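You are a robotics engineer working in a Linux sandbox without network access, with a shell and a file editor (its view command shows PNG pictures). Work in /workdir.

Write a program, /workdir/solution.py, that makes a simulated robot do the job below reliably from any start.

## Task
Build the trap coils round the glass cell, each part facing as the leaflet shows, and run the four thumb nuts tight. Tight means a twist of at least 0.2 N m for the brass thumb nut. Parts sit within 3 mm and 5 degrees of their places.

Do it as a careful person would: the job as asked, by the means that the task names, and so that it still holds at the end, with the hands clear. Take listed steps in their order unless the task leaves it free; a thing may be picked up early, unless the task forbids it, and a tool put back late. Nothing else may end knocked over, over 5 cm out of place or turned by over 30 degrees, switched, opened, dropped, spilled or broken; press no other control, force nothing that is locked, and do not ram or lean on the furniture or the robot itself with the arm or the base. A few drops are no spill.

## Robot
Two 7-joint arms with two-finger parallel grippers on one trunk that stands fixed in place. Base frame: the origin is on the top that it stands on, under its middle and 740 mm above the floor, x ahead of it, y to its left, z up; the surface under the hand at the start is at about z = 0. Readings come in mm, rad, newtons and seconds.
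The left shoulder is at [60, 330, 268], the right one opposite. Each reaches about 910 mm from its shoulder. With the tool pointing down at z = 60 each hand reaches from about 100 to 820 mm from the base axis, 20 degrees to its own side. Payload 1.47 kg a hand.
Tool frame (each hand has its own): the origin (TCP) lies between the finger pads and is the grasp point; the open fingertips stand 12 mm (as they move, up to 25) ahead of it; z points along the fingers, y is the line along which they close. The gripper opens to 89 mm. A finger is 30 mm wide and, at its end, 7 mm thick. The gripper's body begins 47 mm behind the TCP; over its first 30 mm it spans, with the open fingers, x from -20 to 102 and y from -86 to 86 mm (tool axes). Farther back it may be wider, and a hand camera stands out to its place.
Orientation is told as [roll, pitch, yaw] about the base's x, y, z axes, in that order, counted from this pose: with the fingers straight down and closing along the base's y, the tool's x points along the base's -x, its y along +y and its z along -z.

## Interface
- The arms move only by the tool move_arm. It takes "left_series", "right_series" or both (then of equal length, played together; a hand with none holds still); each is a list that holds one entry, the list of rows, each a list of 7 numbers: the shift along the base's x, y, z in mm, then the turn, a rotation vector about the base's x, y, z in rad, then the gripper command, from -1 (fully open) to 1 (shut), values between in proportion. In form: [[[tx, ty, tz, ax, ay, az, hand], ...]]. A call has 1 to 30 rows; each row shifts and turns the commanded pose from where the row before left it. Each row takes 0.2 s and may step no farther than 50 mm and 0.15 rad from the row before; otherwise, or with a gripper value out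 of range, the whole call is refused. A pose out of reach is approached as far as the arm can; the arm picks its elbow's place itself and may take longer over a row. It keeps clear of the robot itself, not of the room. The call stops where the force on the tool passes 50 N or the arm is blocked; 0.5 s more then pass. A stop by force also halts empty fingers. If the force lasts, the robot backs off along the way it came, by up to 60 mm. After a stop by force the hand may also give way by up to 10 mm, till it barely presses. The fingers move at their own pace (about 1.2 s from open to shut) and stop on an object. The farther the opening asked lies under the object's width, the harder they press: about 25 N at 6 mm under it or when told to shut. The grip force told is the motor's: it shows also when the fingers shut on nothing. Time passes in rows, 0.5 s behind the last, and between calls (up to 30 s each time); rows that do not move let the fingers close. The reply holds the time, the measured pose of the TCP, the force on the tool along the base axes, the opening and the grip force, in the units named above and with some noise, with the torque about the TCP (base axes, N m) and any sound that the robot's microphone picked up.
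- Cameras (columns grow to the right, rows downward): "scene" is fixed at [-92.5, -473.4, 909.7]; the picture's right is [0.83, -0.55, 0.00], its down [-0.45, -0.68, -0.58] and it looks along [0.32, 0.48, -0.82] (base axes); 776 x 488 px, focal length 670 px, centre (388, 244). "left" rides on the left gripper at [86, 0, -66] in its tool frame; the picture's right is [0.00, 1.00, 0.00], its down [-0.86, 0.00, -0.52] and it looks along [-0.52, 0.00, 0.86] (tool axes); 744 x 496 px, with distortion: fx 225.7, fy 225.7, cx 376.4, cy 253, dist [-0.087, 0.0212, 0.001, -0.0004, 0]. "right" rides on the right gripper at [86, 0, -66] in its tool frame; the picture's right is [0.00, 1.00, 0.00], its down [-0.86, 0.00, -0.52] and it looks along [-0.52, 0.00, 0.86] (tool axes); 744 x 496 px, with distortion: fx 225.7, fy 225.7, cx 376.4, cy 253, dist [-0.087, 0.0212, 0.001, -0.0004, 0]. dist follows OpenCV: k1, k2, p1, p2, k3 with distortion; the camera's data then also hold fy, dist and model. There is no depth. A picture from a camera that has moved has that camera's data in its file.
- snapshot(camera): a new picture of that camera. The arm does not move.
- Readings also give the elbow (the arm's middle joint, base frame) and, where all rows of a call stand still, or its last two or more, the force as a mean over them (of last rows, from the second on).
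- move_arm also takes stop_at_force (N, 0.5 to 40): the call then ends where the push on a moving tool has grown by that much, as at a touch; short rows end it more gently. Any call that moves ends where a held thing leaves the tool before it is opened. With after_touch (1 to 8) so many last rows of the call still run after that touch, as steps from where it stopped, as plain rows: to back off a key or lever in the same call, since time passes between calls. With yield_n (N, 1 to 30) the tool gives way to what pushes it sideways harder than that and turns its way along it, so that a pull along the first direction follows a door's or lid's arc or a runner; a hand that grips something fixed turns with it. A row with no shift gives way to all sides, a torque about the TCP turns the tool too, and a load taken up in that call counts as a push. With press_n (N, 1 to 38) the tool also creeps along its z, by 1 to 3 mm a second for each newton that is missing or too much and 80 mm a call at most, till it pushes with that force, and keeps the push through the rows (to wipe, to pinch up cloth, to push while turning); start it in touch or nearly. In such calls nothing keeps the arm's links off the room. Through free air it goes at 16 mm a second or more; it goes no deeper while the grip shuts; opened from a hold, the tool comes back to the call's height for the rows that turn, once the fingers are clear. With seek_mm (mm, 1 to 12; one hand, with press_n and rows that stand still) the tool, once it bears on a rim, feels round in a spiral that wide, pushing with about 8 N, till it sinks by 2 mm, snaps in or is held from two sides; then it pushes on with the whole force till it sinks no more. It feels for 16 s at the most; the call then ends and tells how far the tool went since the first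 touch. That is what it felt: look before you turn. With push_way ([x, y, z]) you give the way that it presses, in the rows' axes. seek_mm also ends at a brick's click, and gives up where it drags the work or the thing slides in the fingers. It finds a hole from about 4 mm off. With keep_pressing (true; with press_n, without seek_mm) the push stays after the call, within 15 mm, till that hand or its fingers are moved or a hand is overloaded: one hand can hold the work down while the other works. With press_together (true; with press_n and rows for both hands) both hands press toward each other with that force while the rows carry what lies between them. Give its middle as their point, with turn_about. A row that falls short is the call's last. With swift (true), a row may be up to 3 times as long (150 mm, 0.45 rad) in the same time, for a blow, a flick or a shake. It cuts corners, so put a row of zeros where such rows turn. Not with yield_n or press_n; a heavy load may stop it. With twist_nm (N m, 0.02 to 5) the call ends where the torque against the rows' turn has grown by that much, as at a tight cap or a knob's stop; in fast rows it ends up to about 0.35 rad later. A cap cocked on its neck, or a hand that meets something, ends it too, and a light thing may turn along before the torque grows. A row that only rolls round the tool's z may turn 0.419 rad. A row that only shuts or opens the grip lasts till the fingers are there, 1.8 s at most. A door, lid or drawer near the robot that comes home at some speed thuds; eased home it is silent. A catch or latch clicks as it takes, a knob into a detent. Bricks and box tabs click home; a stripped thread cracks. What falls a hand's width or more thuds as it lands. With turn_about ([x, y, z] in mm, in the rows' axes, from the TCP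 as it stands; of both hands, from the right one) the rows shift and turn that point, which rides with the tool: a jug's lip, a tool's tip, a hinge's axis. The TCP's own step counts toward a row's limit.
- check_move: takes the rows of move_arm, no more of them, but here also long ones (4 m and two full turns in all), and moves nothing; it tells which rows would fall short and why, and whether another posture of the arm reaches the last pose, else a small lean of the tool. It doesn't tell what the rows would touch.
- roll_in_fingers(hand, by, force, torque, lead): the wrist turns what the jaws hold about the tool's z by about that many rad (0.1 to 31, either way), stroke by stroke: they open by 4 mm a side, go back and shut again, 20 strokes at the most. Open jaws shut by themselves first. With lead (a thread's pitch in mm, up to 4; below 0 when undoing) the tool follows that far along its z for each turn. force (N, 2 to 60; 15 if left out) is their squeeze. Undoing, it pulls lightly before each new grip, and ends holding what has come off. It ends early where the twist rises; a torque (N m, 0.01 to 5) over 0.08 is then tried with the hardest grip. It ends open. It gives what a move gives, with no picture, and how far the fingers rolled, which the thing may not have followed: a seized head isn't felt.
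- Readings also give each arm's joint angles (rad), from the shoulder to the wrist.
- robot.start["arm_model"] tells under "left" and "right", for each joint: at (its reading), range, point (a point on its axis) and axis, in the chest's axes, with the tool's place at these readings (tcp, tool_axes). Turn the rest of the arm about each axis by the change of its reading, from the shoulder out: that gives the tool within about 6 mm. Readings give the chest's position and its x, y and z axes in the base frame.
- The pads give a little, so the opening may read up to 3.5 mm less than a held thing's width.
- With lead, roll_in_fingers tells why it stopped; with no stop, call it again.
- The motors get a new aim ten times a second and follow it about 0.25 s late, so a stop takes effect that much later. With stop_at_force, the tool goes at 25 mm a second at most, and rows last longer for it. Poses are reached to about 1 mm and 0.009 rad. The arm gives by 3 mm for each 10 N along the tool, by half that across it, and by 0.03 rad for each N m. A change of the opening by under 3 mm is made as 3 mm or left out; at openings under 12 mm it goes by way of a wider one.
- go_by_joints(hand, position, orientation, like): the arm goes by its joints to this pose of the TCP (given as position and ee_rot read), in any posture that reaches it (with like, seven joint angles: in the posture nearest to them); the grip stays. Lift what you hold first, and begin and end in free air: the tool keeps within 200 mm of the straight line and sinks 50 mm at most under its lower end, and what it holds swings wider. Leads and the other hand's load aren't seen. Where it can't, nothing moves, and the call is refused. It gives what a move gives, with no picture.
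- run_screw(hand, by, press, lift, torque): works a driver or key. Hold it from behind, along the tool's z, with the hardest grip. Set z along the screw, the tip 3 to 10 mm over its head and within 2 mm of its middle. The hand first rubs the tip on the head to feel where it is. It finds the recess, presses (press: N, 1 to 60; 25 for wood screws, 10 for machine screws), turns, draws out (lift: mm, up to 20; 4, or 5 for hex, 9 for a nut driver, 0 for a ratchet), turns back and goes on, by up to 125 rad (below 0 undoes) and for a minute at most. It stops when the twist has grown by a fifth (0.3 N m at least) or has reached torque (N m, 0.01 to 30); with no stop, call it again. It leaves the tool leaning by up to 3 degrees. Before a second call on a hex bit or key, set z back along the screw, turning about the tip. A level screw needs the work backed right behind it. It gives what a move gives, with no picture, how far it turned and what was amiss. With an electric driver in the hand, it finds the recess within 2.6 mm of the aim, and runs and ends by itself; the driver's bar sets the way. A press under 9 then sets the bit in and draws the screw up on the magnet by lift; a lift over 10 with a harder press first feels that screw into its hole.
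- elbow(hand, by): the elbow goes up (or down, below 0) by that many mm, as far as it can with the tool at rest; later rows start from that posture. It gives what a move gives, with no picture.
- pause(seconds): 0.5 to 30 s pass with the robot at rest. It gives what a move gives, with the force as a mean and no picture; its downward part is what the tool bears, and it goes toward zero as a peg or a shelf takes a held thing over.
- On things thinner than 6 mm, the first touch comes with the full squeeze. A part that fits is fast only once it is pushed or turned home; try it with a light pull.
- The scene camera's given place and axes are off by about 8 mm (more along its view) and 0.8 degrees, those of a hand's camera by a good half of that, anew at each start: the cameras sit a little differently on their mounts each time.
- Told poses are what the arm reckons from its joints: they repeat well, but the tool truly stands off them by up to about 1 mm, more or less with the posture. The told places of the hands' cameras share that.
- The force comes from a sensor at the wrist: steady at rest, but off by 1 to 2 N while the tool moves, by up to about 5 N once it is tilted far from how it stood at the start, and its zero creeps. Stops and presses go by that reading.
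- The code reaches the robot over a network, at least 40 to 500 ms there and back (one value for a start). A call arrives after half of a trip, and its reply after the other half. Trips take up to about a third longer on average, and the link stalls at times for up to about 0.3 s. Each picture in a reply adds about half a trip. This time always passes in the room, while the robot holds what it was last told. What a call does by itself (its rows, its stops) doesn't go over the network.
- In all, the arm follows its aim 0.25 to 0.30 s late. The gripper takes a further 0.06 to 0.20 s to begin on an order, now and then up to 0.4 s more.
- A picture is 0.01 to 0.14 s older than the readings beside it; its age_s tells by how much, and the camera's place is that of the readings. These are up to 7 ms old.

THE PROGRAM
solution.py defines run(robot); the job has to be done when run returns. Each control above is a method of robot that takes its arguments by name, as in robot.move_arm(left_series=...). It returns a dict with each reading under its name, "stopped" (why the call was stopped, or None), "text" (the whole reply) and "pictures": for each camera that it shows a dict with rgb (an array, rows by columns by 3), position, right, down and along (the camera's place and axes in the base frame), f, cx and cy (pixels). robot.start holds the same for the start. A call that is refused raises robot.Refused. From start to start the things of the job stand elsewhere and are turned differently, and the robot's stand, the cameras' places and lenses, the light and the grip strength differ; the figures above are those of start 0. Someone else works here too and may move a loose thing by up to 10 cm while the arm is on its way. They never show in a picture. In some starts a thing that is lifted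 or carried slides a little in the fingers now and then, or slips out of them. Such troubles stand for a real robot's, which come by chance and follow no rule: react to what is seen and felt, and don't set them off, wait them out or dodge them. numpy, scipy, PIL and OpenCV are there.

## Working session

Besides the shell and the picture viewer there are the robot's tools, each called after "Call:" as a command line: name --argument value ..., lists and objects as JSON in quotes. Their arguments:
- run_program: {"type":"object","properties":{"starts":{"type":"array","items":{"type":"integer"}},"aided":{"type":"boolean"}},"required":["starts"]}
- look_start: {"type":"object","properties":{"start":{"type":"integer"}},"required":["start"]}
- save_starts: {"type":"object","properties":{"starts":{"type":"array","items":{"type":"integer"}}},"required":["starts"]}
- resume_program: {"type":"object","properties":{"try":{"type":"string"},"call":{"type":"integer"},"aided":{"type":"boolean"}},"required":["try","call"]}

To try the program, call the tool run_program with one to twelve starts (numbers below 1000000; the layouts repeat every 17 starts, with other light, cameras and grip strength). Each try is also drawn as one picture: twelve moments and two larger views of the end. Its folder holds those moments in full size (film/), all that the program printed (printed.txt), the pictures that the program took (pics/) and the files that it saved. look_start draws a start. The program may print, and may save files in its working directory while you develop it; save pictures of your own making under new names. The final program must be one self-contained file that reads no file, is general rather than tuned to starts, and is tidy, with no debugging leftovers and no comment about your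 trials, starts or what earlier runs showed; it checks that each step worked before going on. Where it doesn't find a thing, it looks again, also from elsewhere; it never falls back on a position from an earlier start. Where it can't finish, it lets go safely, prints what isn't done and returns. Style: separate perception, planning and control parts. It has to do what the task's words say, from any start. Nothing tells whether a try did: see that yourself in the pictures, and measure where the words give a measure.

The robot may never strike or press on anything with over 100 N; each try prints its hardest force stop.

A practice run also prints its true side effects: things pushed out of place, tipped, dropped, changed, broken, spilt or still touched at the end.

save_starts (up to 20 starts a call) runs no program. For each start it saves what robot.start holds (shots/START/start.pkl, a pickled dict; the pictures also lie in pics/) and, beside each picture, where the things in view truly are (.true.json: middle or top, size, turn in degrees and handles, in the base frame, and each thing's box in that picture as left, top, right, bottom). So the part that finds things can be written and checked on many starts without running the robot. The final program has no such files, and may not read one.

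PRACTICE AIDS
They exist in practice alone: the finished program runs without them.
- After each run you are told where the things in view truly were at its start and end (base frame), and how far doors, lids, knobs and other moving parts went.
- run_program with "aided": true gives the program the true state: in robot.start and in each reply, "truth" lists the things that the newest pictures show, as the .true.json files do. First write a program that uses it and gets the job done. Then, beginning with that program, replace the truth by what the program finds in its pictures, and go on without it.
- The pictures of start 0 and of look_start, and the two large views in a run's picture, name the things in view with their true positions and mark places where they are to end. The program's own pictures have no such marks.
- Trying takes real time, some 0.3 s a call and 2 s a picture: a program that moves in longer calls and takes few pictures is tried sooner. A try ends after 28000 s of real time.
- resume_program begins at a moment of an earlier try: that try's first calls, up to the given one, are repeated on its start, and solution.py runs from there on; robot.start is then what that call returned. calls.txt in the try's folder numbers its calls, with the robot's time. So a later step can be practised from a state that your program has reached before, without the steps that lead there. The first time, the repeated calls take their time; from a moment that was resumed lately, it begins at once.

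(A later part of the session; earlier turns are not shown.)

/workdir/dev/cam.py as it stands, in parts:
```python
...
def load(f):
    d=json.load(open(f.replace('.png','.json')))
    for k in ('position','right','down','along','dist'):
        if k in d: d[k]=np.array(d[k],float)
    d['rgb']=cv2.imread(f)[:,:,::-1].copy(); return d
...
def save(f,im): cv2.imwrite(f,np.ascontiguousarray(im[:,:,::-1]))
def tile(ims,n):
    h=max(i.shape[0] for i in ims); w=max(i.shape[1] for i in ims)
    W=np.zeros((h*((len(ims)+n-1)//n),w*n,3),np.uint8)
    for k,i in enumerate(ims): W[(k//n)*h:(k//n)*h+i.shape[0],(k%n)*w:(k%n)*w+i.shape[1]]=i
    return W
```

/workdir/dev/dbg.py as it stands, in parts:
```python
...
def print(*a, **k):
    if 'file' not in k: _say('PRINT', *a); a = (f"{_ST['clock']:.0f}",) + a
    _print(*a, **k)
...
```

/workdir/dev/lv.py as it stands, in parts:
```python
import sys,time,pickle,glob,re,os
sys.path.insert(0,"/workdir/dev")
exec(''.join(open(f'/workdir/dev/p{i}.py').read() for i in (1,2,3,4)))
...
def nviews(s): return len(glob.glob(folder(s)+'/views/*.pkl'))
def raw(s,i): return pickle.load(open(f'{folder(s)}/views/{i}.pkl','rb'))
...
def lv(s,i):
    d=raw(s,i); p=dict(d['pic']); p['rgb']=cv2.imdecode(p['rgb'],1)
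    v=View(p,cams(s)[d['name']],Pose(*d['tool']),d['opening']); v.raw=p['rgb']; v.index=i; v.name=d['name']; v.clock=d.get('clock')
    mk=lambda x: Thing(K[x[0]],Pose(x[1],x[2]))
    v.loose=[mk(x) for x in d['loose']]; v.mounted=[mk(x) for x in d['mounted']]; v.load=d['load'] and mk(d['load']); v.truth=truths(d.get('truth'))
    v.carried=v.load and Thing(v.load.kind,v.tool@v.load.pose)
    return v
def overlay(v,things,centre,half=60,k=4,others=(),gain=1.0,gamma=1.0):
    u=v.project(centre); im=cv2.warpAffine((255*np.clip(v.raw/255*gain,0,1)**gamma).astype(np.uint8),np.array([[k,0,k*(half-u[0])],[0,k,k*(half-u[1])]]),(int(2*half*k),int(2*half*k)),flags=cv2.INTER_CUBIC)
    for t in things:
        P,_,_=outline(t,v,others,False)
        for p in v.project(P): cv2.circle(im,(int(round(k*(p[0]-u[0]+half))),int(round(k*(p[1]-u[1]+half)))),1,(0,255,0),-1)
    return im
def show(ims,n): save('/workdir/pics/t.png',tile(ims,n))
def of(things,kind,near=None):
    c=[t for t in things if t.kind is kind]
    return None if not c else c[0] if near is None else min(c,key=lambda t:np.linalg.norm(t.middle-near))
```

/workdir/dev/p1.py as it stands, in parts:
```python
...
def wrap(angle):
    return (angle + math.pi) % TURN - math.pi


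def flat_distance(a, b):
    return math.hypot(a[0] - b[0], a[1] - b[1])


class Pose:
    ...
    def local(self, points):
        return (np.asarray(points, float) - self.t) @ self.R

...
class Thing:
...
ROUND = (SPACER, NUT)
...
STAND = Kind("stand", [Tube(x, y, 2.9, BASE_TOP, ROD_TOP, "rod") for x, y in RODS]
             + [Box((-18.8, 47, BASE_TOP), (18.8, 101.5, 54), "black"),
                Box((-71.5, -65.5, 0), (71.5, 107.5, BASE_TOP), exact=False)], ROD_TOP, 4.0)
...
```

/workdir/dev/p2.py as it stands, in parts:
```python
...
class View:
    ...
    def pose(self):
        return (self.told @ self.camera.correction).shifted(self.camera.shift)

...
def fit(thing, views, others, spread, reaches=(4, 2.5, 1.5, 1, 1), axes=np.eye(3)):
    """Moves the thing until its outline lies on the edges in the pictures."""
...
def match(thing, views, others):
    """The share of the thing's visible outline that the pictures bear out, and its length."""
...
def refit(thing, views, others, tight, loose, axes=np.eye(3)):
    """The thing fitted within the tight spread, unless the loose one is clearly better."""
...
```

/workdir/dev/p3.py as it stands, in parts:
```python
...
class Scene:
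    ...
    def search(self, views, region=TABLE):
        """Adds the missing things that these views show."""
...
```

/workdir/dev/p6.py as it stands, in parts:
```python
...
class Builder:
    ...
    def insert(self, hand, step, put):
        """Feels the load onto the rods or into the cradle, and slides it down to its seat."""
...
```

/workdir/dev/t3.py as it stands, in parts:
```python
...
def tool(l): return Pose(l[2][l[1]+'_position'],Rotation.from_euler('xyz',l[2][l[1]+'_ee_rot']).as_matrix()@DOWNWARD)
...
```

View /workdir/pics/t.png

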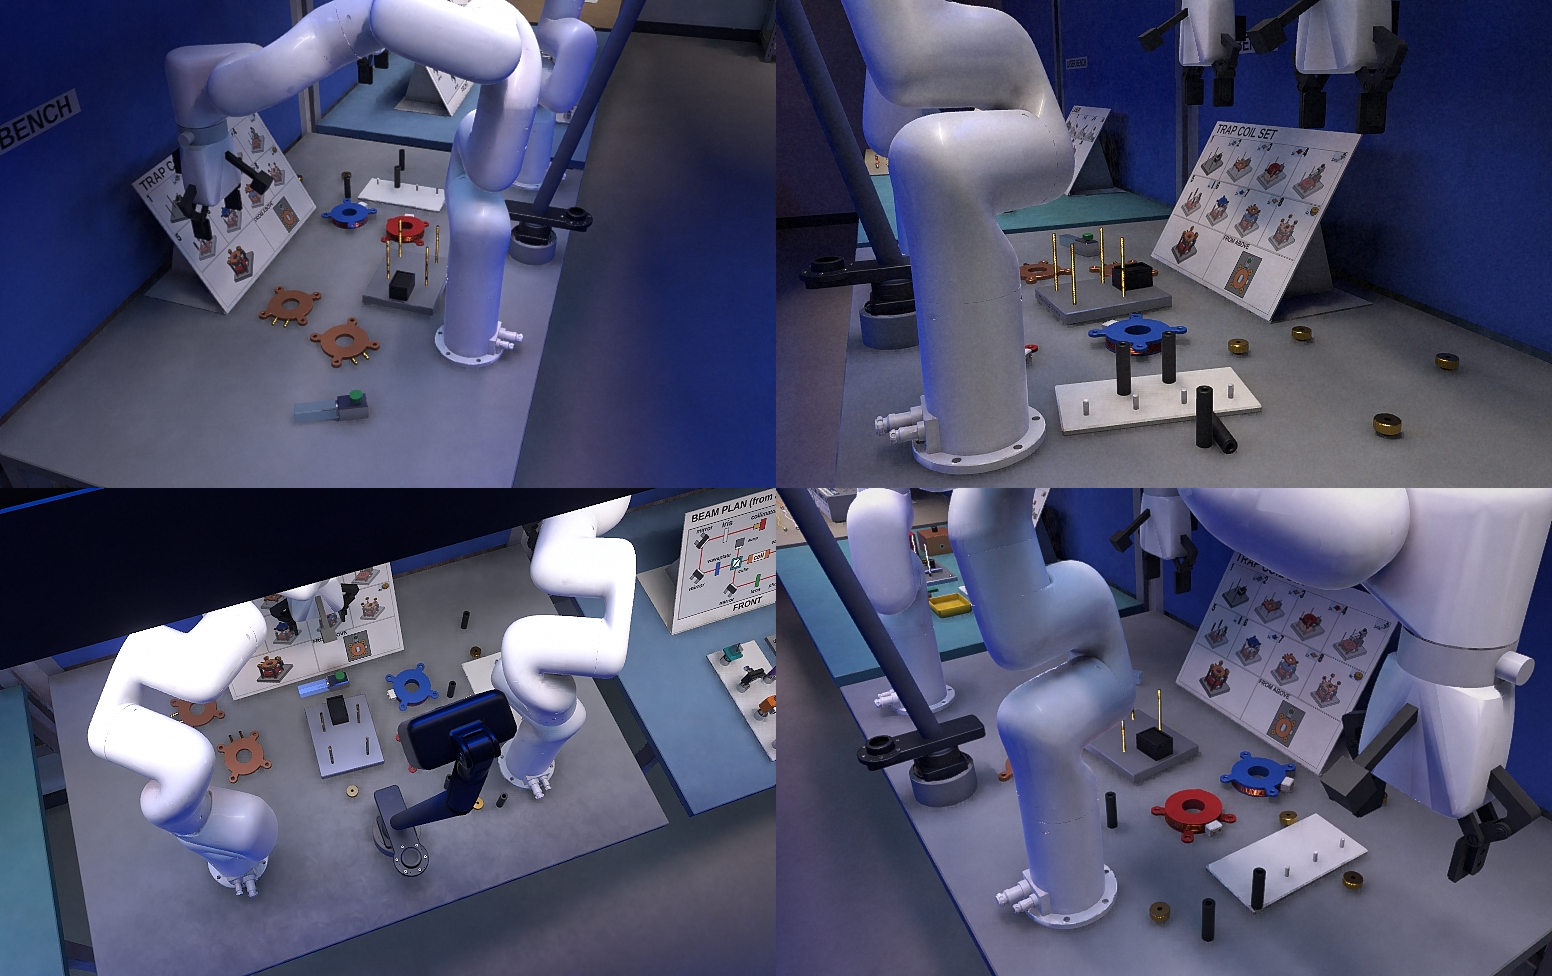

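```bash
cd /workdir/dev; cat > /tmp/a.py <<'E'
import sys; sys.path.insert(0,"/workdir/dev")
from cam import *
ims=[]
for n in range(17):
    c=load(f'/workdir/shots/{n}/pics/000_scene.png'); print(n,c['position'].round(),c['along'].round(2)); im=cv2.resize(c['rgb'],None,fx=.4,fy=.4,interpolation=cv2.INTER_AREA); cv2.putText(im,str(n),(2,20),0,0.7,(255,255,0),2); ims.append(im)
save('/workdir/pics/t.png',tile(ims,5))
E
python3 /tmp/a.py
```

```text
0 [ -92. -473.  910.] [ 0.32  0.48 -0.82]
1 [ -88. -283.  904.] [ 0.41  0.41 -0.82]
2 [  -4. -937.  340.] [ 0.38  0.89 -0.25]
3 [   -9. -1166.   391.] [ 0.39  0.87 -0.31]
4 [ -96. -347.  943.] [ 0.4   0.36 -0.85]
5 [-193. -939.  633.] [ 0.47  0.72 -0.51]
6 [  -5.  -27. 1003.] [ 0.29  0.18 -0.94]
7 [-236. -295.  897.] [ 0.49  0.37 -0.79]
8 [  79. -836.  648.] [ 0.36  0.69 -0.63]
9 [ -68.  -26. 1077.] [ 0.34  0.1  -0.93]
10 [-342. -634.  691.] [ 0.58  0.56 -0.59]
11 [ -390. -1381.   791.] [ 0.43  0.81 -0.41]
12 [-104.   34. 1043.] [ 0.37  0.04 -0.93]
13 [-12. 928. 462.] [ 0.4  -0.84 -0.37]
14 [-182. -614.  810.] [ 0.53  0.39 -0.76]
15 [-102. 1233.  830.] [ 0.28 -0.78 -0.56]
16 [-334.  156. 1395.] [ 0.37 -0.13 -0.92]
```

View /workdir/pics/t.png

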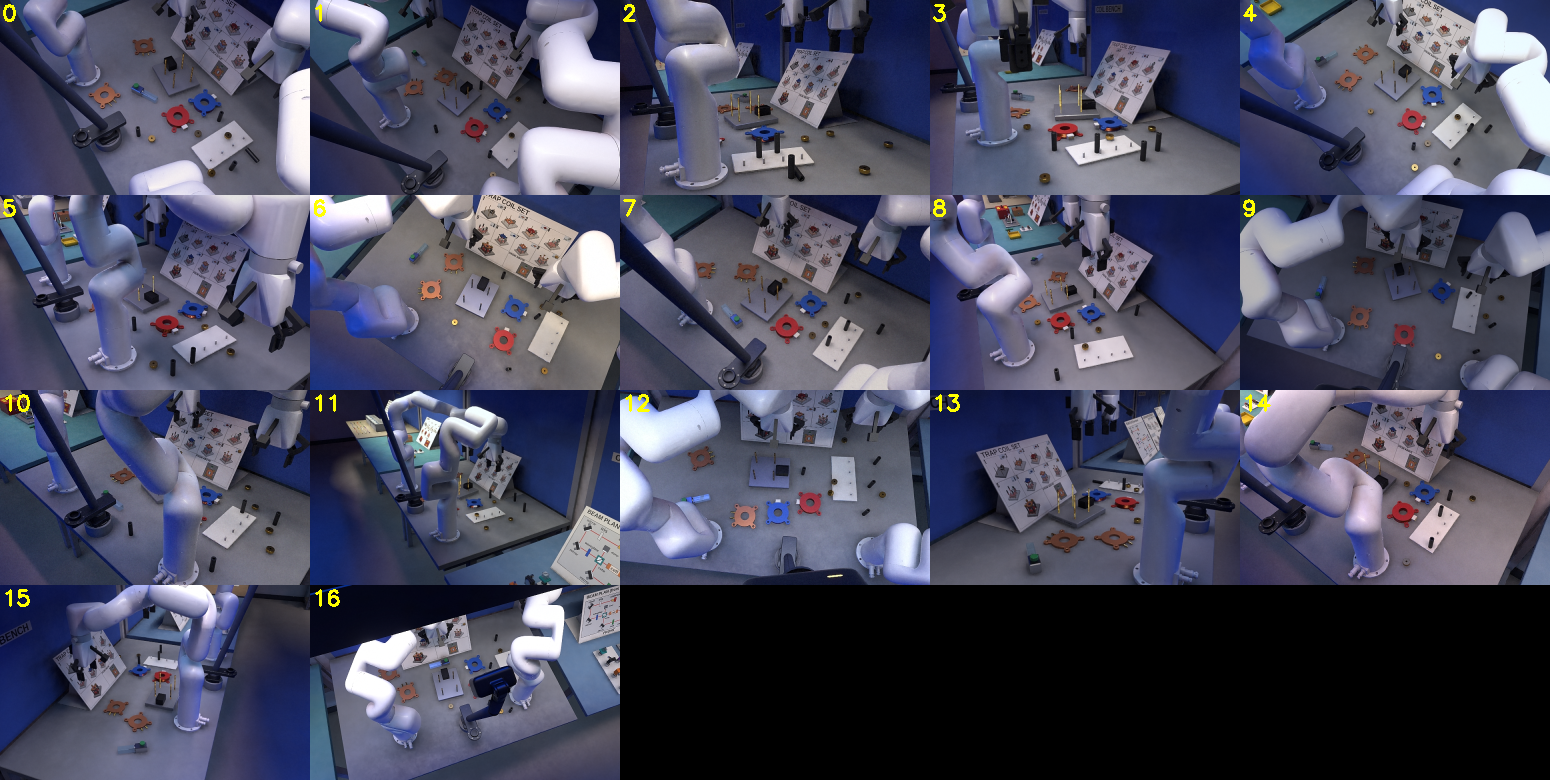

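```bash
cd /workdir/runs; for s in 38 39 44 48 49 50; do grep -v "ODD" 019_start$s/log.txt | awk -v s=$s '/MOVE/{m=$0} /grip 0.0/{g=$0; x=""} /view|INSERT|settle/{x=x" "$3} /slipped/{print s, substr(m,14,60); print "    grip", substr(g,1,14), "->", substr($0,1,14), x; w=1} /SEARCH/{if(w){print "    ", substr($0,14,130); w=0}} /GAUGE l/{print s, "stand", $(NF-4),$(NF-3),$(NF-2)}'; done
```

```text
38 stand [364.62 95.63 0.
38 MOVE thumb nut [ 415.55 -225.27   15.5 ] arm -1 seat lean 0 
    grip  1103.0 c458   ->  1104.5 c459 P 
     SEARCH [65, 66, 67] MISSING [] thumb nut [ 415. -226.   16.] t0
38 MOVE thumb nut [ 128.43 -227.96    7.5 ] arm -1 relay [ 212.
    grip  1364.4 c525   ->  1365.9 c526 P 
     SEARCH [72, 73, 74] MISSING [] thumb nut [ 132. -229.    8.] t0
39 stand [316.65 -50.2 0.
39 MOVE blue coil [ 432.21 -270.93    9.5 ] arm -1 seat lean 0 
    grip   899.5 c627   ->   901.0 c628 P 
     SEARCH [52, 53, 54] MISSING [] blue coil [ 434. -271.   10.] t0
39 MOVE copper plate [143.91 -11.96   4.  ] arm 1 seat lean 0 0
    grip   976.7 c672   ->   980.4 c674 P 
     SEARCH [59, 60, 61] MISSING [] copper plate [156. -23.   4.] t0
39 MOVE thumb nut [ 134.42 -430.64    7.5 ] arm -1 relay [ 335.
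    grip  1490.7 c802   ->  1492.1 c803 P 
     SEARCH [72, 73, 74] MISSING [] thumb nut [ 189. -454.    8.] t0
44 stand [324.85 -10.9 0.
44 MOVE spacer [  58.46 -108.62   28.8 ] arm -1 seat lean 0 0 t
    grip   391.7 c216   ->   397.3 c218 P 
     SEARCH [36, 37, 38] MISSING [] spacer [129. -69.  29.] t0
44 MOVE thumb nut [ 495.43 -362.11    7.5 ] arm -1 seat lean 0 
    grip   833.2 c380   ->   837.7 c382 P 
     SEARCH [55, 56, 57] MISSING [] thumb nut [ 399. -121.    8.] t0
48 stand [345.38 -69.88 0.
48 MOVE copper plate [121.53  16.78   4.  ] arm -1 seat lean 0 
    grip  1009.2 c629   ->  1016.4 c631 P 
     SEARCH [57, 58, 59] MISSING ['copper plate'] 
49 stand [219.12 172.52 0.
49 MOVE copper plate [420.12 336.67   4.  ] arm 1 seat lean 0 0
    grip   251.7 c113   ->   253.6 c114 P 
     SEARCH [33, 34, 35] MISSING [] copper plate [419. 337.   4.] t0
50 stand [229.14 36.01 0.
50 OVE copper plate [427.05 331.88   4.  ] arm 1 seat lean 0 0 
    grip   149.7 c75    ->   151.2 c76 PR 
     EARCH [21, 22, 23] MISSING [] copper plate [421. 328.   4.] t0
50 OVE copper plate [421.44 328.07   4.  ] arm 1 seat lean 0 0 
    grip   185.4 c96    ->   190.9 c98 PR 
     SEARCH [25, 26, 27] MISSING ['copper plate'] 
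```

```bash
cd /workdir/dev; cat > /tmp/a.py <<'E'
exec(open('/workdir/dev/lv.py').read())
import collections
R=collections.defaultdict(list); rows=[]
for s in (34,36,38,39,40,42,44,46,47,48,49,50):
    for i in range(20,nviews(s)):
        d=raw(s,i)
        if not d['load']: continue
        v=lv(s,i); c=v.carried; st=of(v.loose,STAND); ts=of(v.truth,STAND); tc=of(v.truth,c.kind,c.middle)
        if ts is None or tc is None or flat_distance(c.middle,st.pose.t)>90 or np.linalg.norm(tc.middle-c.middle)>20: continue
        rows.append((s,i))
print(len(rows)); pickle.dump(rows,open('/tmp/presents.pkl','wb'))
print(lv(*rows[3]).truth[0].raw)
E
python3 /tmp/a.py
```

```text
139
{'name': 'coil stand', 'centre': [380.0, 109.0, 57.0], 'size': [144.0, 174.0, 114.0], 'yaw': -9.0, 'tilt': 0, 'foot_top_z': [0.0, 114.0]}
```

```bash
cd /workdir/runs; cat > /tmp/ins.py <<'E'
import re,sys,glob,collections
for f in sorted(glob.glob(f'/workdir/runs/{sys.argv[1]}_start*/log.txt')):
    L=open(f).read().split('\n'); out=[]
    for i,l in enumerate(L):
        if 'INSERT' in l:
            kind=re.search(r'INSERT (.*) seated',l).group(1); seated=float(re.search(r'([-\d.]+)\s*\]',l).group(1)); n=0; z=None
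            q=re.search(r'q([\d.]+)',L[i-1]).group(1); qp=re.search(r'q([\d.]+) d\[(.*?)\]',L[i-2])
            for m in L[i+1:]:
                if 'settle' in m: n+=1; arm=re.search(r' ([lr]) p\[',m).group(1)
                elif 'lower' in m: z=float(re.search(r'p\[.*?([-\d.]+)\s*\]',m).group(1))
                elif 'ODD' not in m: break
            out.append(f"{ {'copper plate':'P','red coil':'R','blue coil':'B','glass cell':'C','spacer':'s','thumb nut':'n'}[kind]}{arm}{n}{'' if z is None else f'({z-seated:+.1f})'}")
    print(f.split('/')[-2][9:],' '.join(out))
E
python3 /tmp/ins.py 019
```

```text
34 Pl1(+0.3) Rl1(-0.1) Cl6(+2.4) sr1(+1.0) sr1(+0.7) sr1(+0.4) sr1(-0.2) Br1(+0.5) Pl1(+0.5) nl1(+0.8) nr1(+0.3) nl1(+0.4) nr1(+0.4)
36 Pl1(+0.9) Rr1(+0.0) Cl1(-0.9) sr1(+0.3) sr1(+0.3) sr1(+0.5) sr1(+0.1) Br1(-0.3) Pl1(+0.6) nr1(+0.7) nr1(+0.5) nr1(+0.3) nr1(+0.4)
38 Pl1(+0.5) Rl1(+0.3) Cl5(-1.0) sr1(+0.5) sr1(+0.3) sr1(+0.6) sr1(+0.3) Br1(+0.2) Pl5(+1.0) nl1(+0.5) nr1(+0.3) nr1(+0.8) nr1(+0.4)
39 Pl1(+0.2) Rr1(+0.4) Cl16(+8.7) Cr16(+8.0) Cl11(-1.5) sr1(+0.1) sr1(+0.0) sr1(+0.6) sr4(+0.4) Br1(+0.6) Pl1(+0.5) nr1(-0.3) nr1(+0.1)
40 Pl1(-0.7) Rr1(+0.2) Cl5(+1.2) sr1(+0.1) sr1(+0.4) sr1(+0.2) sl1(+0.4) Bl1(-0.5) Pl1(-0.7) nr1(+0.3) nr1(+0.7) nr1(+0.2) nr1(+0.7)
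42 Pl1(+0.4) Rr5(+0.6) Cl1(-0.4) sr1(+0.2) sr1(+0.4) sr5(-0.1) sr1(+0.0) Br1(+0.5) Pl1(+0.5) nr1(-0.3) nr4(+0.1) nl1(+0.6) nl2(+0.4)
44 Pl1(+0.1) Rr1(+0.4) Cl1(-0.7) sr1(+0.4) sr1(-0.0) sl1(+0.4) sr1(+0.9) Br1(-0.2) Pl1(+0.1) nr1(+0.3) nr1(+0.4) nr1(+0.7)
46 Pl1(+0.2) Rl1(+0.8)
47 Pl1(+0.1) Rl1(-0.1) Cl1(+3.3) Cl1(+3.8) Cl1(-1.1) sr1(+0.3) sl1(+0.4) sl1(+0.1) sr1(+0.3) Bl1(+0.0) Pl1(-0.4) nl1(-0.1) nr1(+0.6) nr1(+0.2) nl1(+0.5)
48 Pr1(-0.1) Rr16(+88.3) Rr1(+0.3) Cl16(+4.6) Cr4(+2.1) sr1(+0.2) sr1(+0.4) sl1(-2.0) sl1(+0.3) Br1(+0.0)
49 Pl1(+1.3) Rl1(+1.5) Cl1(+0.2) sr1(+0.2) sl1(+77.3) sl4(+1.1) sr1(+0.2) sl16(+79.0) sl1(-1.2) Bl1(+1.4) Pl1(+0.4) nl4(+1.3) nr1(+0.3) nl4(-0.9)
50 Pl1(+31.4) Pl1(+31.3) Pl1(+31.9) Pl1(+32.2) Pl1(+30.6) Pl1(+31.7)
```

```bash
cd /workdir/dev; cat > /tmp/a.py <<'E'
exec(open('/workdir/dev/lv.py').read())
rows=pickle.load(open('/tmp/presents.pkl','rb'))
for s,i in rows:
    if s not in (48,49,42): continue
    v=lv(s,i); c=v.carried; st=of(v.loose,STAND); ts=of(v.truth,STAND); tc=of(v.truth,c.kind,c.middle)
    depth = 0.1 if c.kind in ROUND else 2.0
    part,q=refit(c,[v],[],(2, 0.3, depth, 0.003, 0.003, 0.03),(10, 1, 10, 0.03, 0.3, 0.1), v.tool.R)
    th=v.loose+v.mounted+[part]
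    s2,q2=refit(st,[v],th,(0.06, 0.06, 0, 0, 0, 0.001), (10, 10, 0, 0, 0, 0.1))
    s3=Thing(STAND,st.pose); fit(s3,[v],[t for t in th if t is not st],(2,2,0,0,0,0.003),(2.5,1.5,1,1))
    print(s,i,v.name[0],f'{c.kind.name:13s} q{q:.2f} part err',part.middle-tc.middle,'tilt',round(math.degrees(part.pose.tilt)),tc.tilt, 'yaw %.1f'%math.degrees(wrap(part.pose.yaw-tc.pose.yaw)) if c.kind not in ROUND else '',f'| stand q{q2:.2f}',(s2.pose.t-ts.pose.t)[:2],'%.1f'%math.degrees(wrap(s2.pose.yaw-ts.pose.yaw)),'free',(s3.pose.t-ts.pose.t)[:2],'q%.2f n%d'%match(s3,[v],[t for t in th if t is not st]))
E
python3 /tmp/a.py
```

```text
42 21 l copper plate  q0.73 part err [-0.93  0.56  0.6 ] tilt 0 0 yaw 0.2 | stand q0.73 [-1.33  0.99] -0.0 free [-1.29  0.91] q0.74 n193
42 33 r red coil      q0.82 part err [-2.8   1.73  0.33] tilt 1 1 yaw 0.4 | stand q0.53 [-2.27  2.47] -0.4 free [-2.4  2.3] q0.53 n241
42 36 l glass cell    q0.34 part err [-1.94  1.11  0.16] tilt 0 0 yaw -0.3 | stand q0.63 [-1.37  1.01] -0.1 free [-1.38  1.01] q0.63 n243
42 39 r spacer        q0.87 part err [-2.14  1.35 -0.5 ] tilt 0 0  | stand q0.56 [-2.11  2.13] 0.1 free [-2.1   2.13] q0.56 n301
42 42 r spacer        q0.87 part err [-2.38  1.4  -0.01] tilt 0 0  | stand q0.54 [-2.13  2.12] 0.1 free [-2.57  1.72] q0.58 n185
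42 45 r spacer        q0.78 part err [-1.99  0.68 -0.98] tilt 1 0  | stand q0.39 [-2.18  2.1 ] 0.1 free [-2.52  1.65] q0.46 n128
42 48 r spacer        q0.87 part err [-2.33  1.83 -0.2 ] tilt 0 0  | stand q0.56 [-2.22  2.11] 0.1 free [-2.52  2.11] q0.60 n174
42 51 r blue coil     q0.74 part err [-2.34  2.01 -0.03] tilt 1 1 yaw -0.3 | stand q0.59 [-2.23  2.09] 0.1 free [-2.13  1.94] q0.58 n69
42 54 l copper plate  q0.70 part err [-1.47  0.54  0.2 ] tilt 0 0 yaw 0.1 | stand q0.68 [-1.4   0.61] 0.1 free [-1.4   0.63] q0.67 n63
42 57 r thumb nut     q0.83 part err [-2.81  1.5  -0.59] tilt 0 0  | stand q0.15 [-1.41  0.61] 0.1 free [-0.77  1.96] q0.22 n88
42 60 r thumb nut     q0.82 part err [-2.63  0.18  0.31] tilt 0 0  | stand q0.34 [-1.4   0.61] 0.1 free [-1.42  0.78] q0.35 n102
42 65 l thumb nut     q0.68 part err [-2.05  1.87 -0.5 ] tilt 1 1  | stand q0.42 [-1.39  0.65] 0.2 free [-1.05  0.75] q0.46 n69
42 70 l thumb nut     q0.84 part err [-1.47  1.3   0.01] tilt 0 0  | stand q0.33 [-1.38  0.66] 0.2 free [-0.93  1.03] q0.39 n84
48 21 r copper plate  q0.79 part err [1.37 0.23 0.58] tilt 0 0 yaw 0.4 | stand q0.81 [0.75 0.11] 0.5 free [0.82 0.1 ] q0.81 n168
48 24 r red coil      q0.84 part err [0.6  0.32 0.27] tilt 0 0 yaw -0.3 | stand q0.55 [0.73 0.1 ] 0.4 free [ 0.81 -0.04] q0.57 n236
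48 27 r red coil      q0.83 part err [ 0.94  0.15 -0.05] tilt 1 1 yaw -0.1 | stand q0.61 [0.74 0.11] 0.4 free [0.79 0.17] q0.62 n170
48 30 l glass cell    q0.54 part err [1.04 2.49 1.61] tilt 5 5 yaw 0.3 | stand q0.60 [0.78 0.13] 0.5 free [0.89 0.47] q0.66 n157
48 33 r glass cell    q0.52 part err [1.61 0.46 0.07] tilt 0 1 yaw 0.2 | stand q0.55 [0.82 0.12] 0.5 free [0.92 0.12] q0.55 n256
48 36 r spacer        q0.86 part err [ 0.71  1.   -0.61] tilt 0 1  | stand q0.58 [0.75 0.12] 0.5 free [0.57 0.11] q0.60 n299
48 39 r spacer        q0.82 part err [ 0.12  0.36 -0.11] tilt 1 1  | stand q0.57 [0.75 0.13] 0.4 free [0.69 0.26] q0.57 n185
48 45 l spacer        q0.63 part err [-0.88 -0.64 -3.29] tilt 1 0  | stand q0.41 [0.75 0.13] 0.4 free [0.85 0.16] q0.41 n105
48 48 l spacer        q0.67 part err [ 1.44  0.9  -0.38] tilt 1 1  | stand q0.59 [ 1.22 -0.41] 0.9 free [ 1.32 -0.13] q0.57 n101
48 51 r blue coil     q0.70 part err [ 0.54  0.14 -0.31] tilt 0 0 yaw -0.5 | stand q0.53 [0.77 0.09] 0.3 free [0.72 0.07] q0.47 n77
49 37 l copper plate  q0.68 part err [ 0.46 -0.74  0.69] tilt 0 0 yaw 0.0 | stand q0.86 [ 1.32 -0.87] -0.3 free [ 1.4  -0.89] q0.86 n187
49 40 l red coil      q0.85 part err [ 0.43 -0.38  0.91] tilt 0 0 yaw -0.5 | stand q0.57 [ 1.31 -0.82] -0.2 free [ 1.17 -0.57] q0.60 n157
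49 43 l glass cell    q0.44 part err [0.85 0.6  0.53] tilt 0 0 yaw -0.2 | stand q0.58 [ 1.86 -0.15] -0.2 free [ 1.86 -0.15] q0.58 n257
49 46 r spacer        q0.83 part err [ 1.36 -0.73 -0.61] tilt 1 0  | stand q0.54 [ 1.85 -0.26] -0.2 free [ 1.86 -0.6 ] q0.60 n332
49 49 l spacer        q0.77 part err [-1.73  0.63 -2.67] tilt 0 1  | stand q0.58 [ 1.83 -0.18] -0.2 free [1.78 0.01] q0.61 n259
49 52 l spacer        q0.86 part err [-0.59  1.05 -0.16] tilt 2 0  | stand q0.51 [ 1.77 -0.06] -0.2 free [1.58 0.33] q0.62 n257
49 55 r spacer        q0.79 part err [ 0.93 -0.8  -0.  ] tilt 1 1  | stand q0.47 [ 1.81 -0.12] -0.2 free [ 1.98 -0.55] q0.57 n225
49 58 l spacer        q0.71 part err [-3.39  1.13 -0.95] tilt 0 1  | stand q0.54 [ 1.8  -0.07] -0.2 free [1.14 0.24] q0.63 n160
49 61 l spacer        q0.78 part err [-0.12  0.29 -1.72] tilt 2 1  | stand q0.59 [ 1.79 -0.04] -0.2 free [1.55 0.35] q0.64 n137
49 64 l blue coil     q0.71 part err [0.98 0.31 1.33] tilt 0 0 yaw 0.1 | stand q0.64 [ 1.78 -0.03] -0.2 free [1.64 0.15] q0.63 n63
49 67 l copper plate  q0.61 part err [0.62 0.45 0.98] tilt 0 0 yaw -0.5 | stand q0.56 [ 1.78 -0.02] -0.2 free [1.75 0.12] q0.59 n71
49 70 l thumb nut     q0.51 part err [-1.57  1.64 -1.28] tilt 0 0  | stand q0.36 [ 1.78 -0.03] -0.2 free [1.06 0.02] q0.39 n46
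49 79 r thumb nut     q0.82 part err [ 1.57 -0.83 -0.4 ] tilt 0 0  | stand q0.43 [ 1.55 -0.79] -0.0 free [ 1.5  -0.79] q0.42 n92
49 87 l thumb nut     q0.75 part err [-0.58  1.93 -0.88] tilt 1 1  | stand q0.35 [ 1.57 -0.78] -0.0 free [ 1.76 -0.16] q0.45 n69
```

```bash
cd /workdir/runs; grep -h GAUGE 019_start*/log.txt | cut -c14-150; grep -v ODD 019_start49/log.txt | sed -n '1,45p' | cut -c1-150
```

```text
AUGE right [ 1.55 -0.66 -0.3 ] [-8.17 -7.3   3.72] shift [0. 0. 0.] offset [1.28 0.39 0.  ] stand [379.56  88.19   0.  ] -9.3883005366464
GAUGE left [ 2.62 -2.71  1.17] [  0.03 -11.92   5.21] shift [2.01 0.61 0.  ] offset [ 2.05 -0.37  0.  ] stand [379.56  88.19   0.  ] -9.3
AUGE right [2.43 3.13 7.55] [-5.7   2.33  7.  ] shift [0. 0. 0.] offset [-1.09  0.6   0.  ] stand [276.27  16.94   0.  ] -84.899335798653
AUGE left [-2.37 -0.27  0.11] [-4.08  8.25 -1.62] shift [-1.73  0.13 -0.  ] offset [-1.17  0.85 -0.  ] stand [276.27  16.94   0.  ] -84.8
AUGE right [ 2.42 -2.56  0.47] [-4.97  2.38 -0.43] shift [0. 0. 0.] offset [ 0.75 -0.69  0.  ] stand [364.62  95.63   0.  ] -89.624562889
AUGE left [-0.15 -0.26  6.22] [-4.16 -3.42  2.83] shift [ 0.96 -0.45 -0.  ] offset [ 0.47 -0.77 -0.  ] stand [364.62  95.63   0.  ] -89.6
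AUGE right [ 4.3   0.6  10.43] [-7.66 -7.06  3.27] shift [0. 0. 0.] offset [-1.43  0.72  0.  ] stand [316.65 -50.2    0.  ] -173.90382449
AUGE left [ 2.1  -3.    1.45] [ 4.26  9.16 -0.19] shift [-2.42  0.21 -0.  ] offset [-1.63  0.95 -0.  ] stand [316.65 -50.2    0.  ] -173.
AUGE right [-1.51  1.78 -7.91] [2.51 2.51 3.5 ] shift [0. 0. 0.] offset [-0.69 -1.15  0.  ] stand [311.57 110.83   0.  ] -85.462908174538
AUGE left [-3.77  1.96 -3.96] [-6.85 -4.41  0.62] shift [ 0.66 -2.11  0.  ] offset [ 0.06 -1.65  0.  ] stand [311.57 110.83   0.  ] -85.4
AUGE right [-1.19  1.85  0.46] [ 1.98 -5.48  4.21] shift [0. 0. 0.] offset [-1.19  0.88  0.  ] stand [ 303.66 -109.01    0.  ] -90.052046
AUGE left [ 4.09 -3.93  4.45] [ 3.51 -1.23  0.04] shift [-1.8   0.65 -0.  ] offset [-1.06  1.27 -0.  ] stand [ 303.66 -109.01    0.  ] -9
AUGE right [ 0.43 -0.73 -7.71] [0.34 1.33 3.22] shift [0. 0. 0.] offset [-0.6   1.17  0.  ] stand [324.85 -10.9    0.  ] -105.54940238702
AUGE left [ 2.82 -1.49 -2.84] [-0.47 -2.48 -5.95] shift [-1.57  1.2  -0.  ] offset [-0.61  1.41 -0.  ] stand [324.85 -10.9    0.  ] -105.
AUGE right [-4.32 -3.81 -0.7 ] [ 6.08  2.58 -1.47] shift [0. 0. 0.] offset [ 0.63 -1.25  0.  ] stand [362.14 127.47   0.  ] -177.59221453
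AUGE left [ 5.9  -4.61 -2.13] [-2.57  1.83  4.27] shift [ 1.33 -0.89 -0.  ] offset [ 0.36 -1.16 -0.  ] stand [362.14 127.47   0.  ] -177.
AUGE right [ 2.57  0.76 -0.71] [-8.65 -3.21  9.99] shift [0. 0. 0.] offset [-0.73 -1.01  0.  ] stand [417.19 108.7    0.  ] 166.191121847
AUGE left [-4.52 -4.22 -4.28] [ 4.2   1.42 -1.84] shift [ 0.31 -1.74 -0.  ] offset [-0.24 -1.18 -0.  ] stand [417.19 108.7    0.  ] 166.1
AUGE right [ 1.77  1.28 -4.51] [-5.69  2.02 -5.43] shift [0. 0. 0.] offset [0.75 1.04 0.  ] stand [345.38 -69.88   0.  ] -178.52875112866
AUGE left [ 0.52 -1.46  7.58] [-0.01  1.35  0.84] shift [ 0.48  1.01 -0.  ] offset [ 1.19  0.43 -0.  ] stand [345.38 -69.88   0.  ] -178.
AUGE right [ 3.26 -0.85  3.89] [-2.03  0.79  3.57] shift [0. 0. 0.] offset [ 1.57 -0.59  0.  ] stand [219.12 172.52   0.  ] 0.86961147875
GAUGE left [ 0.65  1.3  -7.66] [0.53 0.9  4.  ] shift [ 1.5   1.61 -0.  ] offset [ 0.96  0.75 -0.  ] stand [219.12 172.52   0.  ] 0.86961
AUGE right [ 4.95 -0.93 -1.9 ] [-9.35 -7.32 -5.43] shift [0. 0. 0.] offset [-0.84 -1.19  0.  ] stand [229.14  36.01   0.  ] -94.004514794
AUGE left [ 4.98 -2.61 12.94] [ 1.02  5.59 -7.1 ] shift [-0.83 -2.33 -0.  ] offset [-1.43 -1.51 -0.  ] stand [229.14  36.01   0.  ] -94.0
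   10.6 c5   view 0 l p[399.7 150.  299.8] F[-0.3  0.  -0.2] w88.7 tw0.91
   16.3 c8   view 1 l p[300.5 110.1 299.8] F[0.  0.1 0. ] w88.7 tw2.54
   21.5 c11   view 2 l p[280.5 149.9 300.1] F[0.  0.2 0. ] w88.7 tw3.92
   27.3 c14   view 3 l p[330.  479.5 299.8] F[-0.2 -0.2  0.1] w88.7 tw3.49
   31.9 c17   view 4 l p[329.9 479.8 300. ] F[-0.4  0.2  0. ] w88.7 tw4.52
   37.2 c20   view 5 l p[419.8 450.1 299.7] F[0.  0.2 0.1] w88.7 tw5.77
   50.8 c24   view 6 r p[ 400.1 -150.1  300.1] F[-0.4 -0.1  0.1] w88.7 tw5.75
   56.5 c27   view 7 r p[ 299.7 -109.9  299.6] F[-0.1  0.2 -0.3] w88.7 tw4.08
   61.7 c30   view 8 r p[ 279.5 -150.1  299.7] F[-0.2  0.1 -0.5] w88.7 tw2.76
   67.5 c33   view 9 r p[ 329.7 -480.   300.3] F[ 0.3  0.3 -0.5] w88.7 tw3.20
   72.0 c36   view 10 r p[ 330.2 -479.7  299.5] F[ 0.1 -0.2 -0.2] w88.7 tw2.10
   77.4 c39   view 11 r p[ 419.9 -450.   299.7] F[ 0.1  0.  -0.1] w88.7 tw0.71
   77.4 c39 SEARCH [0, 1, 2, 3, 4, 5, 6, 7, 8, 9, 10, 11] MISSING ['thumb nut'] leaflet [527. 187. 132.] t0 | peg board [ 340. -146.   12.] t0 | stand
  103.5 c43   view 12 l p[349.8  99.6 300.2] F[0.  0.2 0.1] w88.7 tw1.06
  109.5 c46   view 13 l p[250.1  59.5 299.5] F[ 0.2  0.3 -0.3] w88.7 tw2.70
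  114.7 c49   view 14 l p[229.9 100.2 299.6] F[ 0.2  0.3 -0.2] w88.7 tw4.11
  120.9 c52   view 15 l p[280.3 429.8 299.4] F[ 0.3  0.  -0.1] w88.7 tw3.69
  125.5 c55   view 16 l p[280.3 429.9 299.5] F[ 0.   0.3 -0.2] w88.7 tw4.64
  130.8 c58   view 17 l p[370.  399.7 299.5] F[ 0.   0.3 -0.3] w88.7 tw5.85
  144.8 c62   view 18 r p[ 349.7 -100.   300.2] F[-0.2  0.  -0.1] w88.7 tw5.63
  150.8 c65   view 19 r p[250.  -60.  300.3] F[-0.5  0.  -0.5] w88.7 tw4.00
  156.0 c68   view 20 r p[ 230.4 -100.   300. ] F[ 0.1 -0.1 -0.2] w88.7 tw2.72
  162.1 c71   view 21 r p[ 279.7 -429.8  300.3] F[-0.1  0.4 -0.3] w88.7 tw3.19
  166.7 c74   view 22 r p[ 279.9 -430.1  300.4] F[-0.1 -0.2 -0.5] w88.7 tw2.20
  172.1 c77   view 23 r p[ 370.  -400.1  299.7] F[-0.7 -0.2 -0.4] w88.7 tw0.92
  172.1 c77 SEARCH [0, 1, 2, 3, 4, 5, 6, 7, 8, 9, 10, 11, 12, 13, 14, 15, 16, 17, 18, 19, 20, 21, 22, 23] MISSING [] thumb nut [ 627. -131.    8.] t0
  183.2 c80   view 24 r p[217.6 170.7 170. ] F[ 0.  -0.1 -0.6] w88.7 tw1.24
  188.3 c83   view 25 r p[217.3 171.6 170.5] F[-0.3  0.3 -0.3] w88.7 tw2.67
  193.3 c86   view 26 r p[217.3 171.4 170.3] F[ 0.1  0.  -0.1] w88.7 tw4.07
  198.5 c89   view 27 r p[217.1 171.6 170.1] F[-0.1 -0.1 -0.7] w88.7 tw5.62
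  198.5 c89 GAUGE right [ 3.26 -0.85  3.89] [-2.03  0.79  3.57] shift [0. 0. 0.] offset [ 1.57 -0.59  0.  ] stand [219.12 172.52   0.  ] 0.86961147875
  215.7 c94   view 28 l p[219.7 172.5 169.6] F[0.4 0.6 0.1] w88.7 tw5.30
  220.9 c97   view 29 l p[219.5 172.2 169.3] F[0.1 0.2 0.3] w88.7 tw3.98
  225.9 c100   view 30 l p[219.  172.1 169.8] F[0.1 0.5 0.1] w88.7 tw2.75
  231.1 c103   view 31 l p[218.9 172.4 169.6] F[0.3 0.5 0. ] w88.7 tw1.42
  231.1 c103 GAUGE left [ 0.65  1.3  -7.66] [0.53 0.9  4.  ] shift [ 1.5   1.61 -0.  ] offset [ 0.96  0.75 -0.  ] stand [219.12 172.52   0.  ] 0.86961
  231.1 c104 MOVE copper plate [420.12 336.67   4.  ] arm 1 seat lean 0 0 twist 1.6 4.0 D257
  240.5 c106   lower 99.6 l p[393.06 333.95  99.1 ] F[0.2 0.6 0.3] w40.8 tw2.27
  241.6 c108   view 32 l p[393.16 333.95  99.3 ] F[0.3 0.5 0.3] w40.8 tw2.27
  241.6 c108   review *copper plate [-0.63 -0.61] q0.82 | copper plate [0. 0.] q0.69
  247.3 c110   settle 2 miss 0.22 l p[392.46 333.75  35.6 ] F[0.  0.6 0.1] w40.8 tw2.32
  248.6 c111   lower 29.2 l p[392.16 334.45  28.9 ] F[0.2 0.5 0.2] w40.8 tw2.33
  250.2 c112   lower 26.2 l p[392.06 334.05  26.5 ] F[0.2 0.6 0.2] w40.8 tw2.34
  251.7 c113   grip 0.0 l p[392.06 333.65  26.8 ] F[-2.1  0.6  5.4] w30.4 tw2.34
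  253.6 c114 PRINT Copper plate: it slipped out of the fingers.
```

```bash
cd /workdir/dev; cat > /tmp/a.py <<'E'
exec(open('/workdir/dev/lv.py').read())
ims=[]
for s,i in ((49,49),(49,58),(49,70),(49,46)):
    v=lv(s,i); c=v.carried; st=of(v.loose,STAND); ts=of(v.truth,STAND); tc=of(v.truth,c.kind,c.middle)
    print(i,'tool',v.tool.t,'yaw',round(v.tool.yaw,2),'believed',c.middle,'true',tc.raw['centre'],tc.raw['foot_top_z'],'stand',st.pose.t,ts.pose.t, 'cam',v.pose.t,'told',v.told.t, 'in tool',v.tool.local(v.told.t))
    ims.append(overlay(v,[c,st],c.middle,55,4,[c],1.5,0.7))
    ims.append(overlay(v,[tc,ts],c.middle,55,4,[c],1.5,0.7))
show(ims[0::2]+ims[1::2],4)
for i in (48,57,69):
    v=lv(49,i); t=min([x for x in v.loose if x.kind in ROUND],key=lambda x:flat_distance(x.middle,v.tool.t)); tt=of(v.truth,t.kind,t.middle); print(i,v.tool.t,t.middle,tt.raw['centre'],tt.raw['foot_top_z'])
E
python3 /tmp/a.py; grep -v ODD ../runs/019_start49/log.txt | grep -A7 "view 57" | cut -c1-150
```

```text
49 tool [183.46 211.85 196.4 ] yaw 0.01 believed [178.29 211.67 163.32] true [180.0, 211.0, 166.0] [137.0, 195.0] stand [219.22 172.74   0.  ] [217.37 173.     0.  ] cam [288.87 212.63 244.12] told [282.7 211.6 237.9] in tool [ 84.76   1.64 -66.21]
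58 tool [273.76 208.95 190.3 ] yaw -0.25 believed [258.45 212.85 163.53] true [261.0, 212.0, 165.0] [136.0, 194.0] stand [219.17 172.88   0.  ] [217.37 173.     0.  ] cam [384.36 179.75 209.1 ] told [377.1 180.3 204.3] in tool [ 85.5    1.84 -66.19]
70 tool [260.46 132.85 163.9 ] yaw -0.77 believed [260.09 133.07 142.7 ] true [261.0, 132.0, 144.0] [136.0, 152.0] stand [219.15 172.98   0.  ] [217.37 173.     0.  ] cam [324.54  69.93 237.31] told [321.4  70.8 230.1] in tool [ 86.48   2.43 -66.8 ]
46 tool [259.87 133.91 198.6 ] yaw 2.11 believed [260.05 133.87 164.4 ] true [259.0, 134.0, 165.0] [136.0, 194.0] stand [219.23 172.85   0.  ] [217.37 173.     0.  ] cam [219.34 208.48 261.72] told [215.9 207.9 265.5] in tool [ 86.4    0.01 -66.47]
48 [ 363.06 -172.65  108.9 ] [ 367.75 -171.57   36.8 ] [366.0, -171.0, 37.0] [8.0, 66.0]
57 [ 155.66 -234.45  104.5 ] [ 143.17 -245.7    28.8 ] [142.0, -246.0, 29.0] [0.0, 58.0]
69 [ 171.56 -131.35  100.2 ] [ 171.2  -130.74    7.5 ] [170.0, -130.0, 8.0] [0.0, 15.0]
  700.4 c344   view 57 l p[ 155.66 -234.45  104.5 ] F[-1.   0.8 -0.3] w26.9 tw4.67
  700.4 c344   review *spacer [-4.61 -2.62] q0.78 | thumb nut [0. 0.] q0.10
  709.1 c349   settle 5 miss 0.26 l p[ 149.66 -237.15   89.4 ] F[-1.   0.6 -0.2] w26.9 tw4.65
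  711.5 c350   lower 59.3 l p[ 149.26 -236.95   58.6 ] F[-0.9  0.8 -0.2] w26.9 tw4.61
  712.8 c351   lower 56.3 l p[ 149.36 -236.95   55.6 ] F[-0.9  0.8 -0.1] w26.9 tw4.60
  714.6 c352   grip 0.0 l p[ 149.36 -236.85   55.6 ] F[-0.9  0.7 -0.1] w16.0 tw4.60
  722.9 c356   view 58 l p[273.76 208.95 190.3 ] F[-0.5  1.4 -1.2] w16.0 tw3.32
  722.9 c356   refit carry spacer q0.71 d[-1.03 -0.13  0.  ] r[ 0.08 -0.03 -4.89]
```

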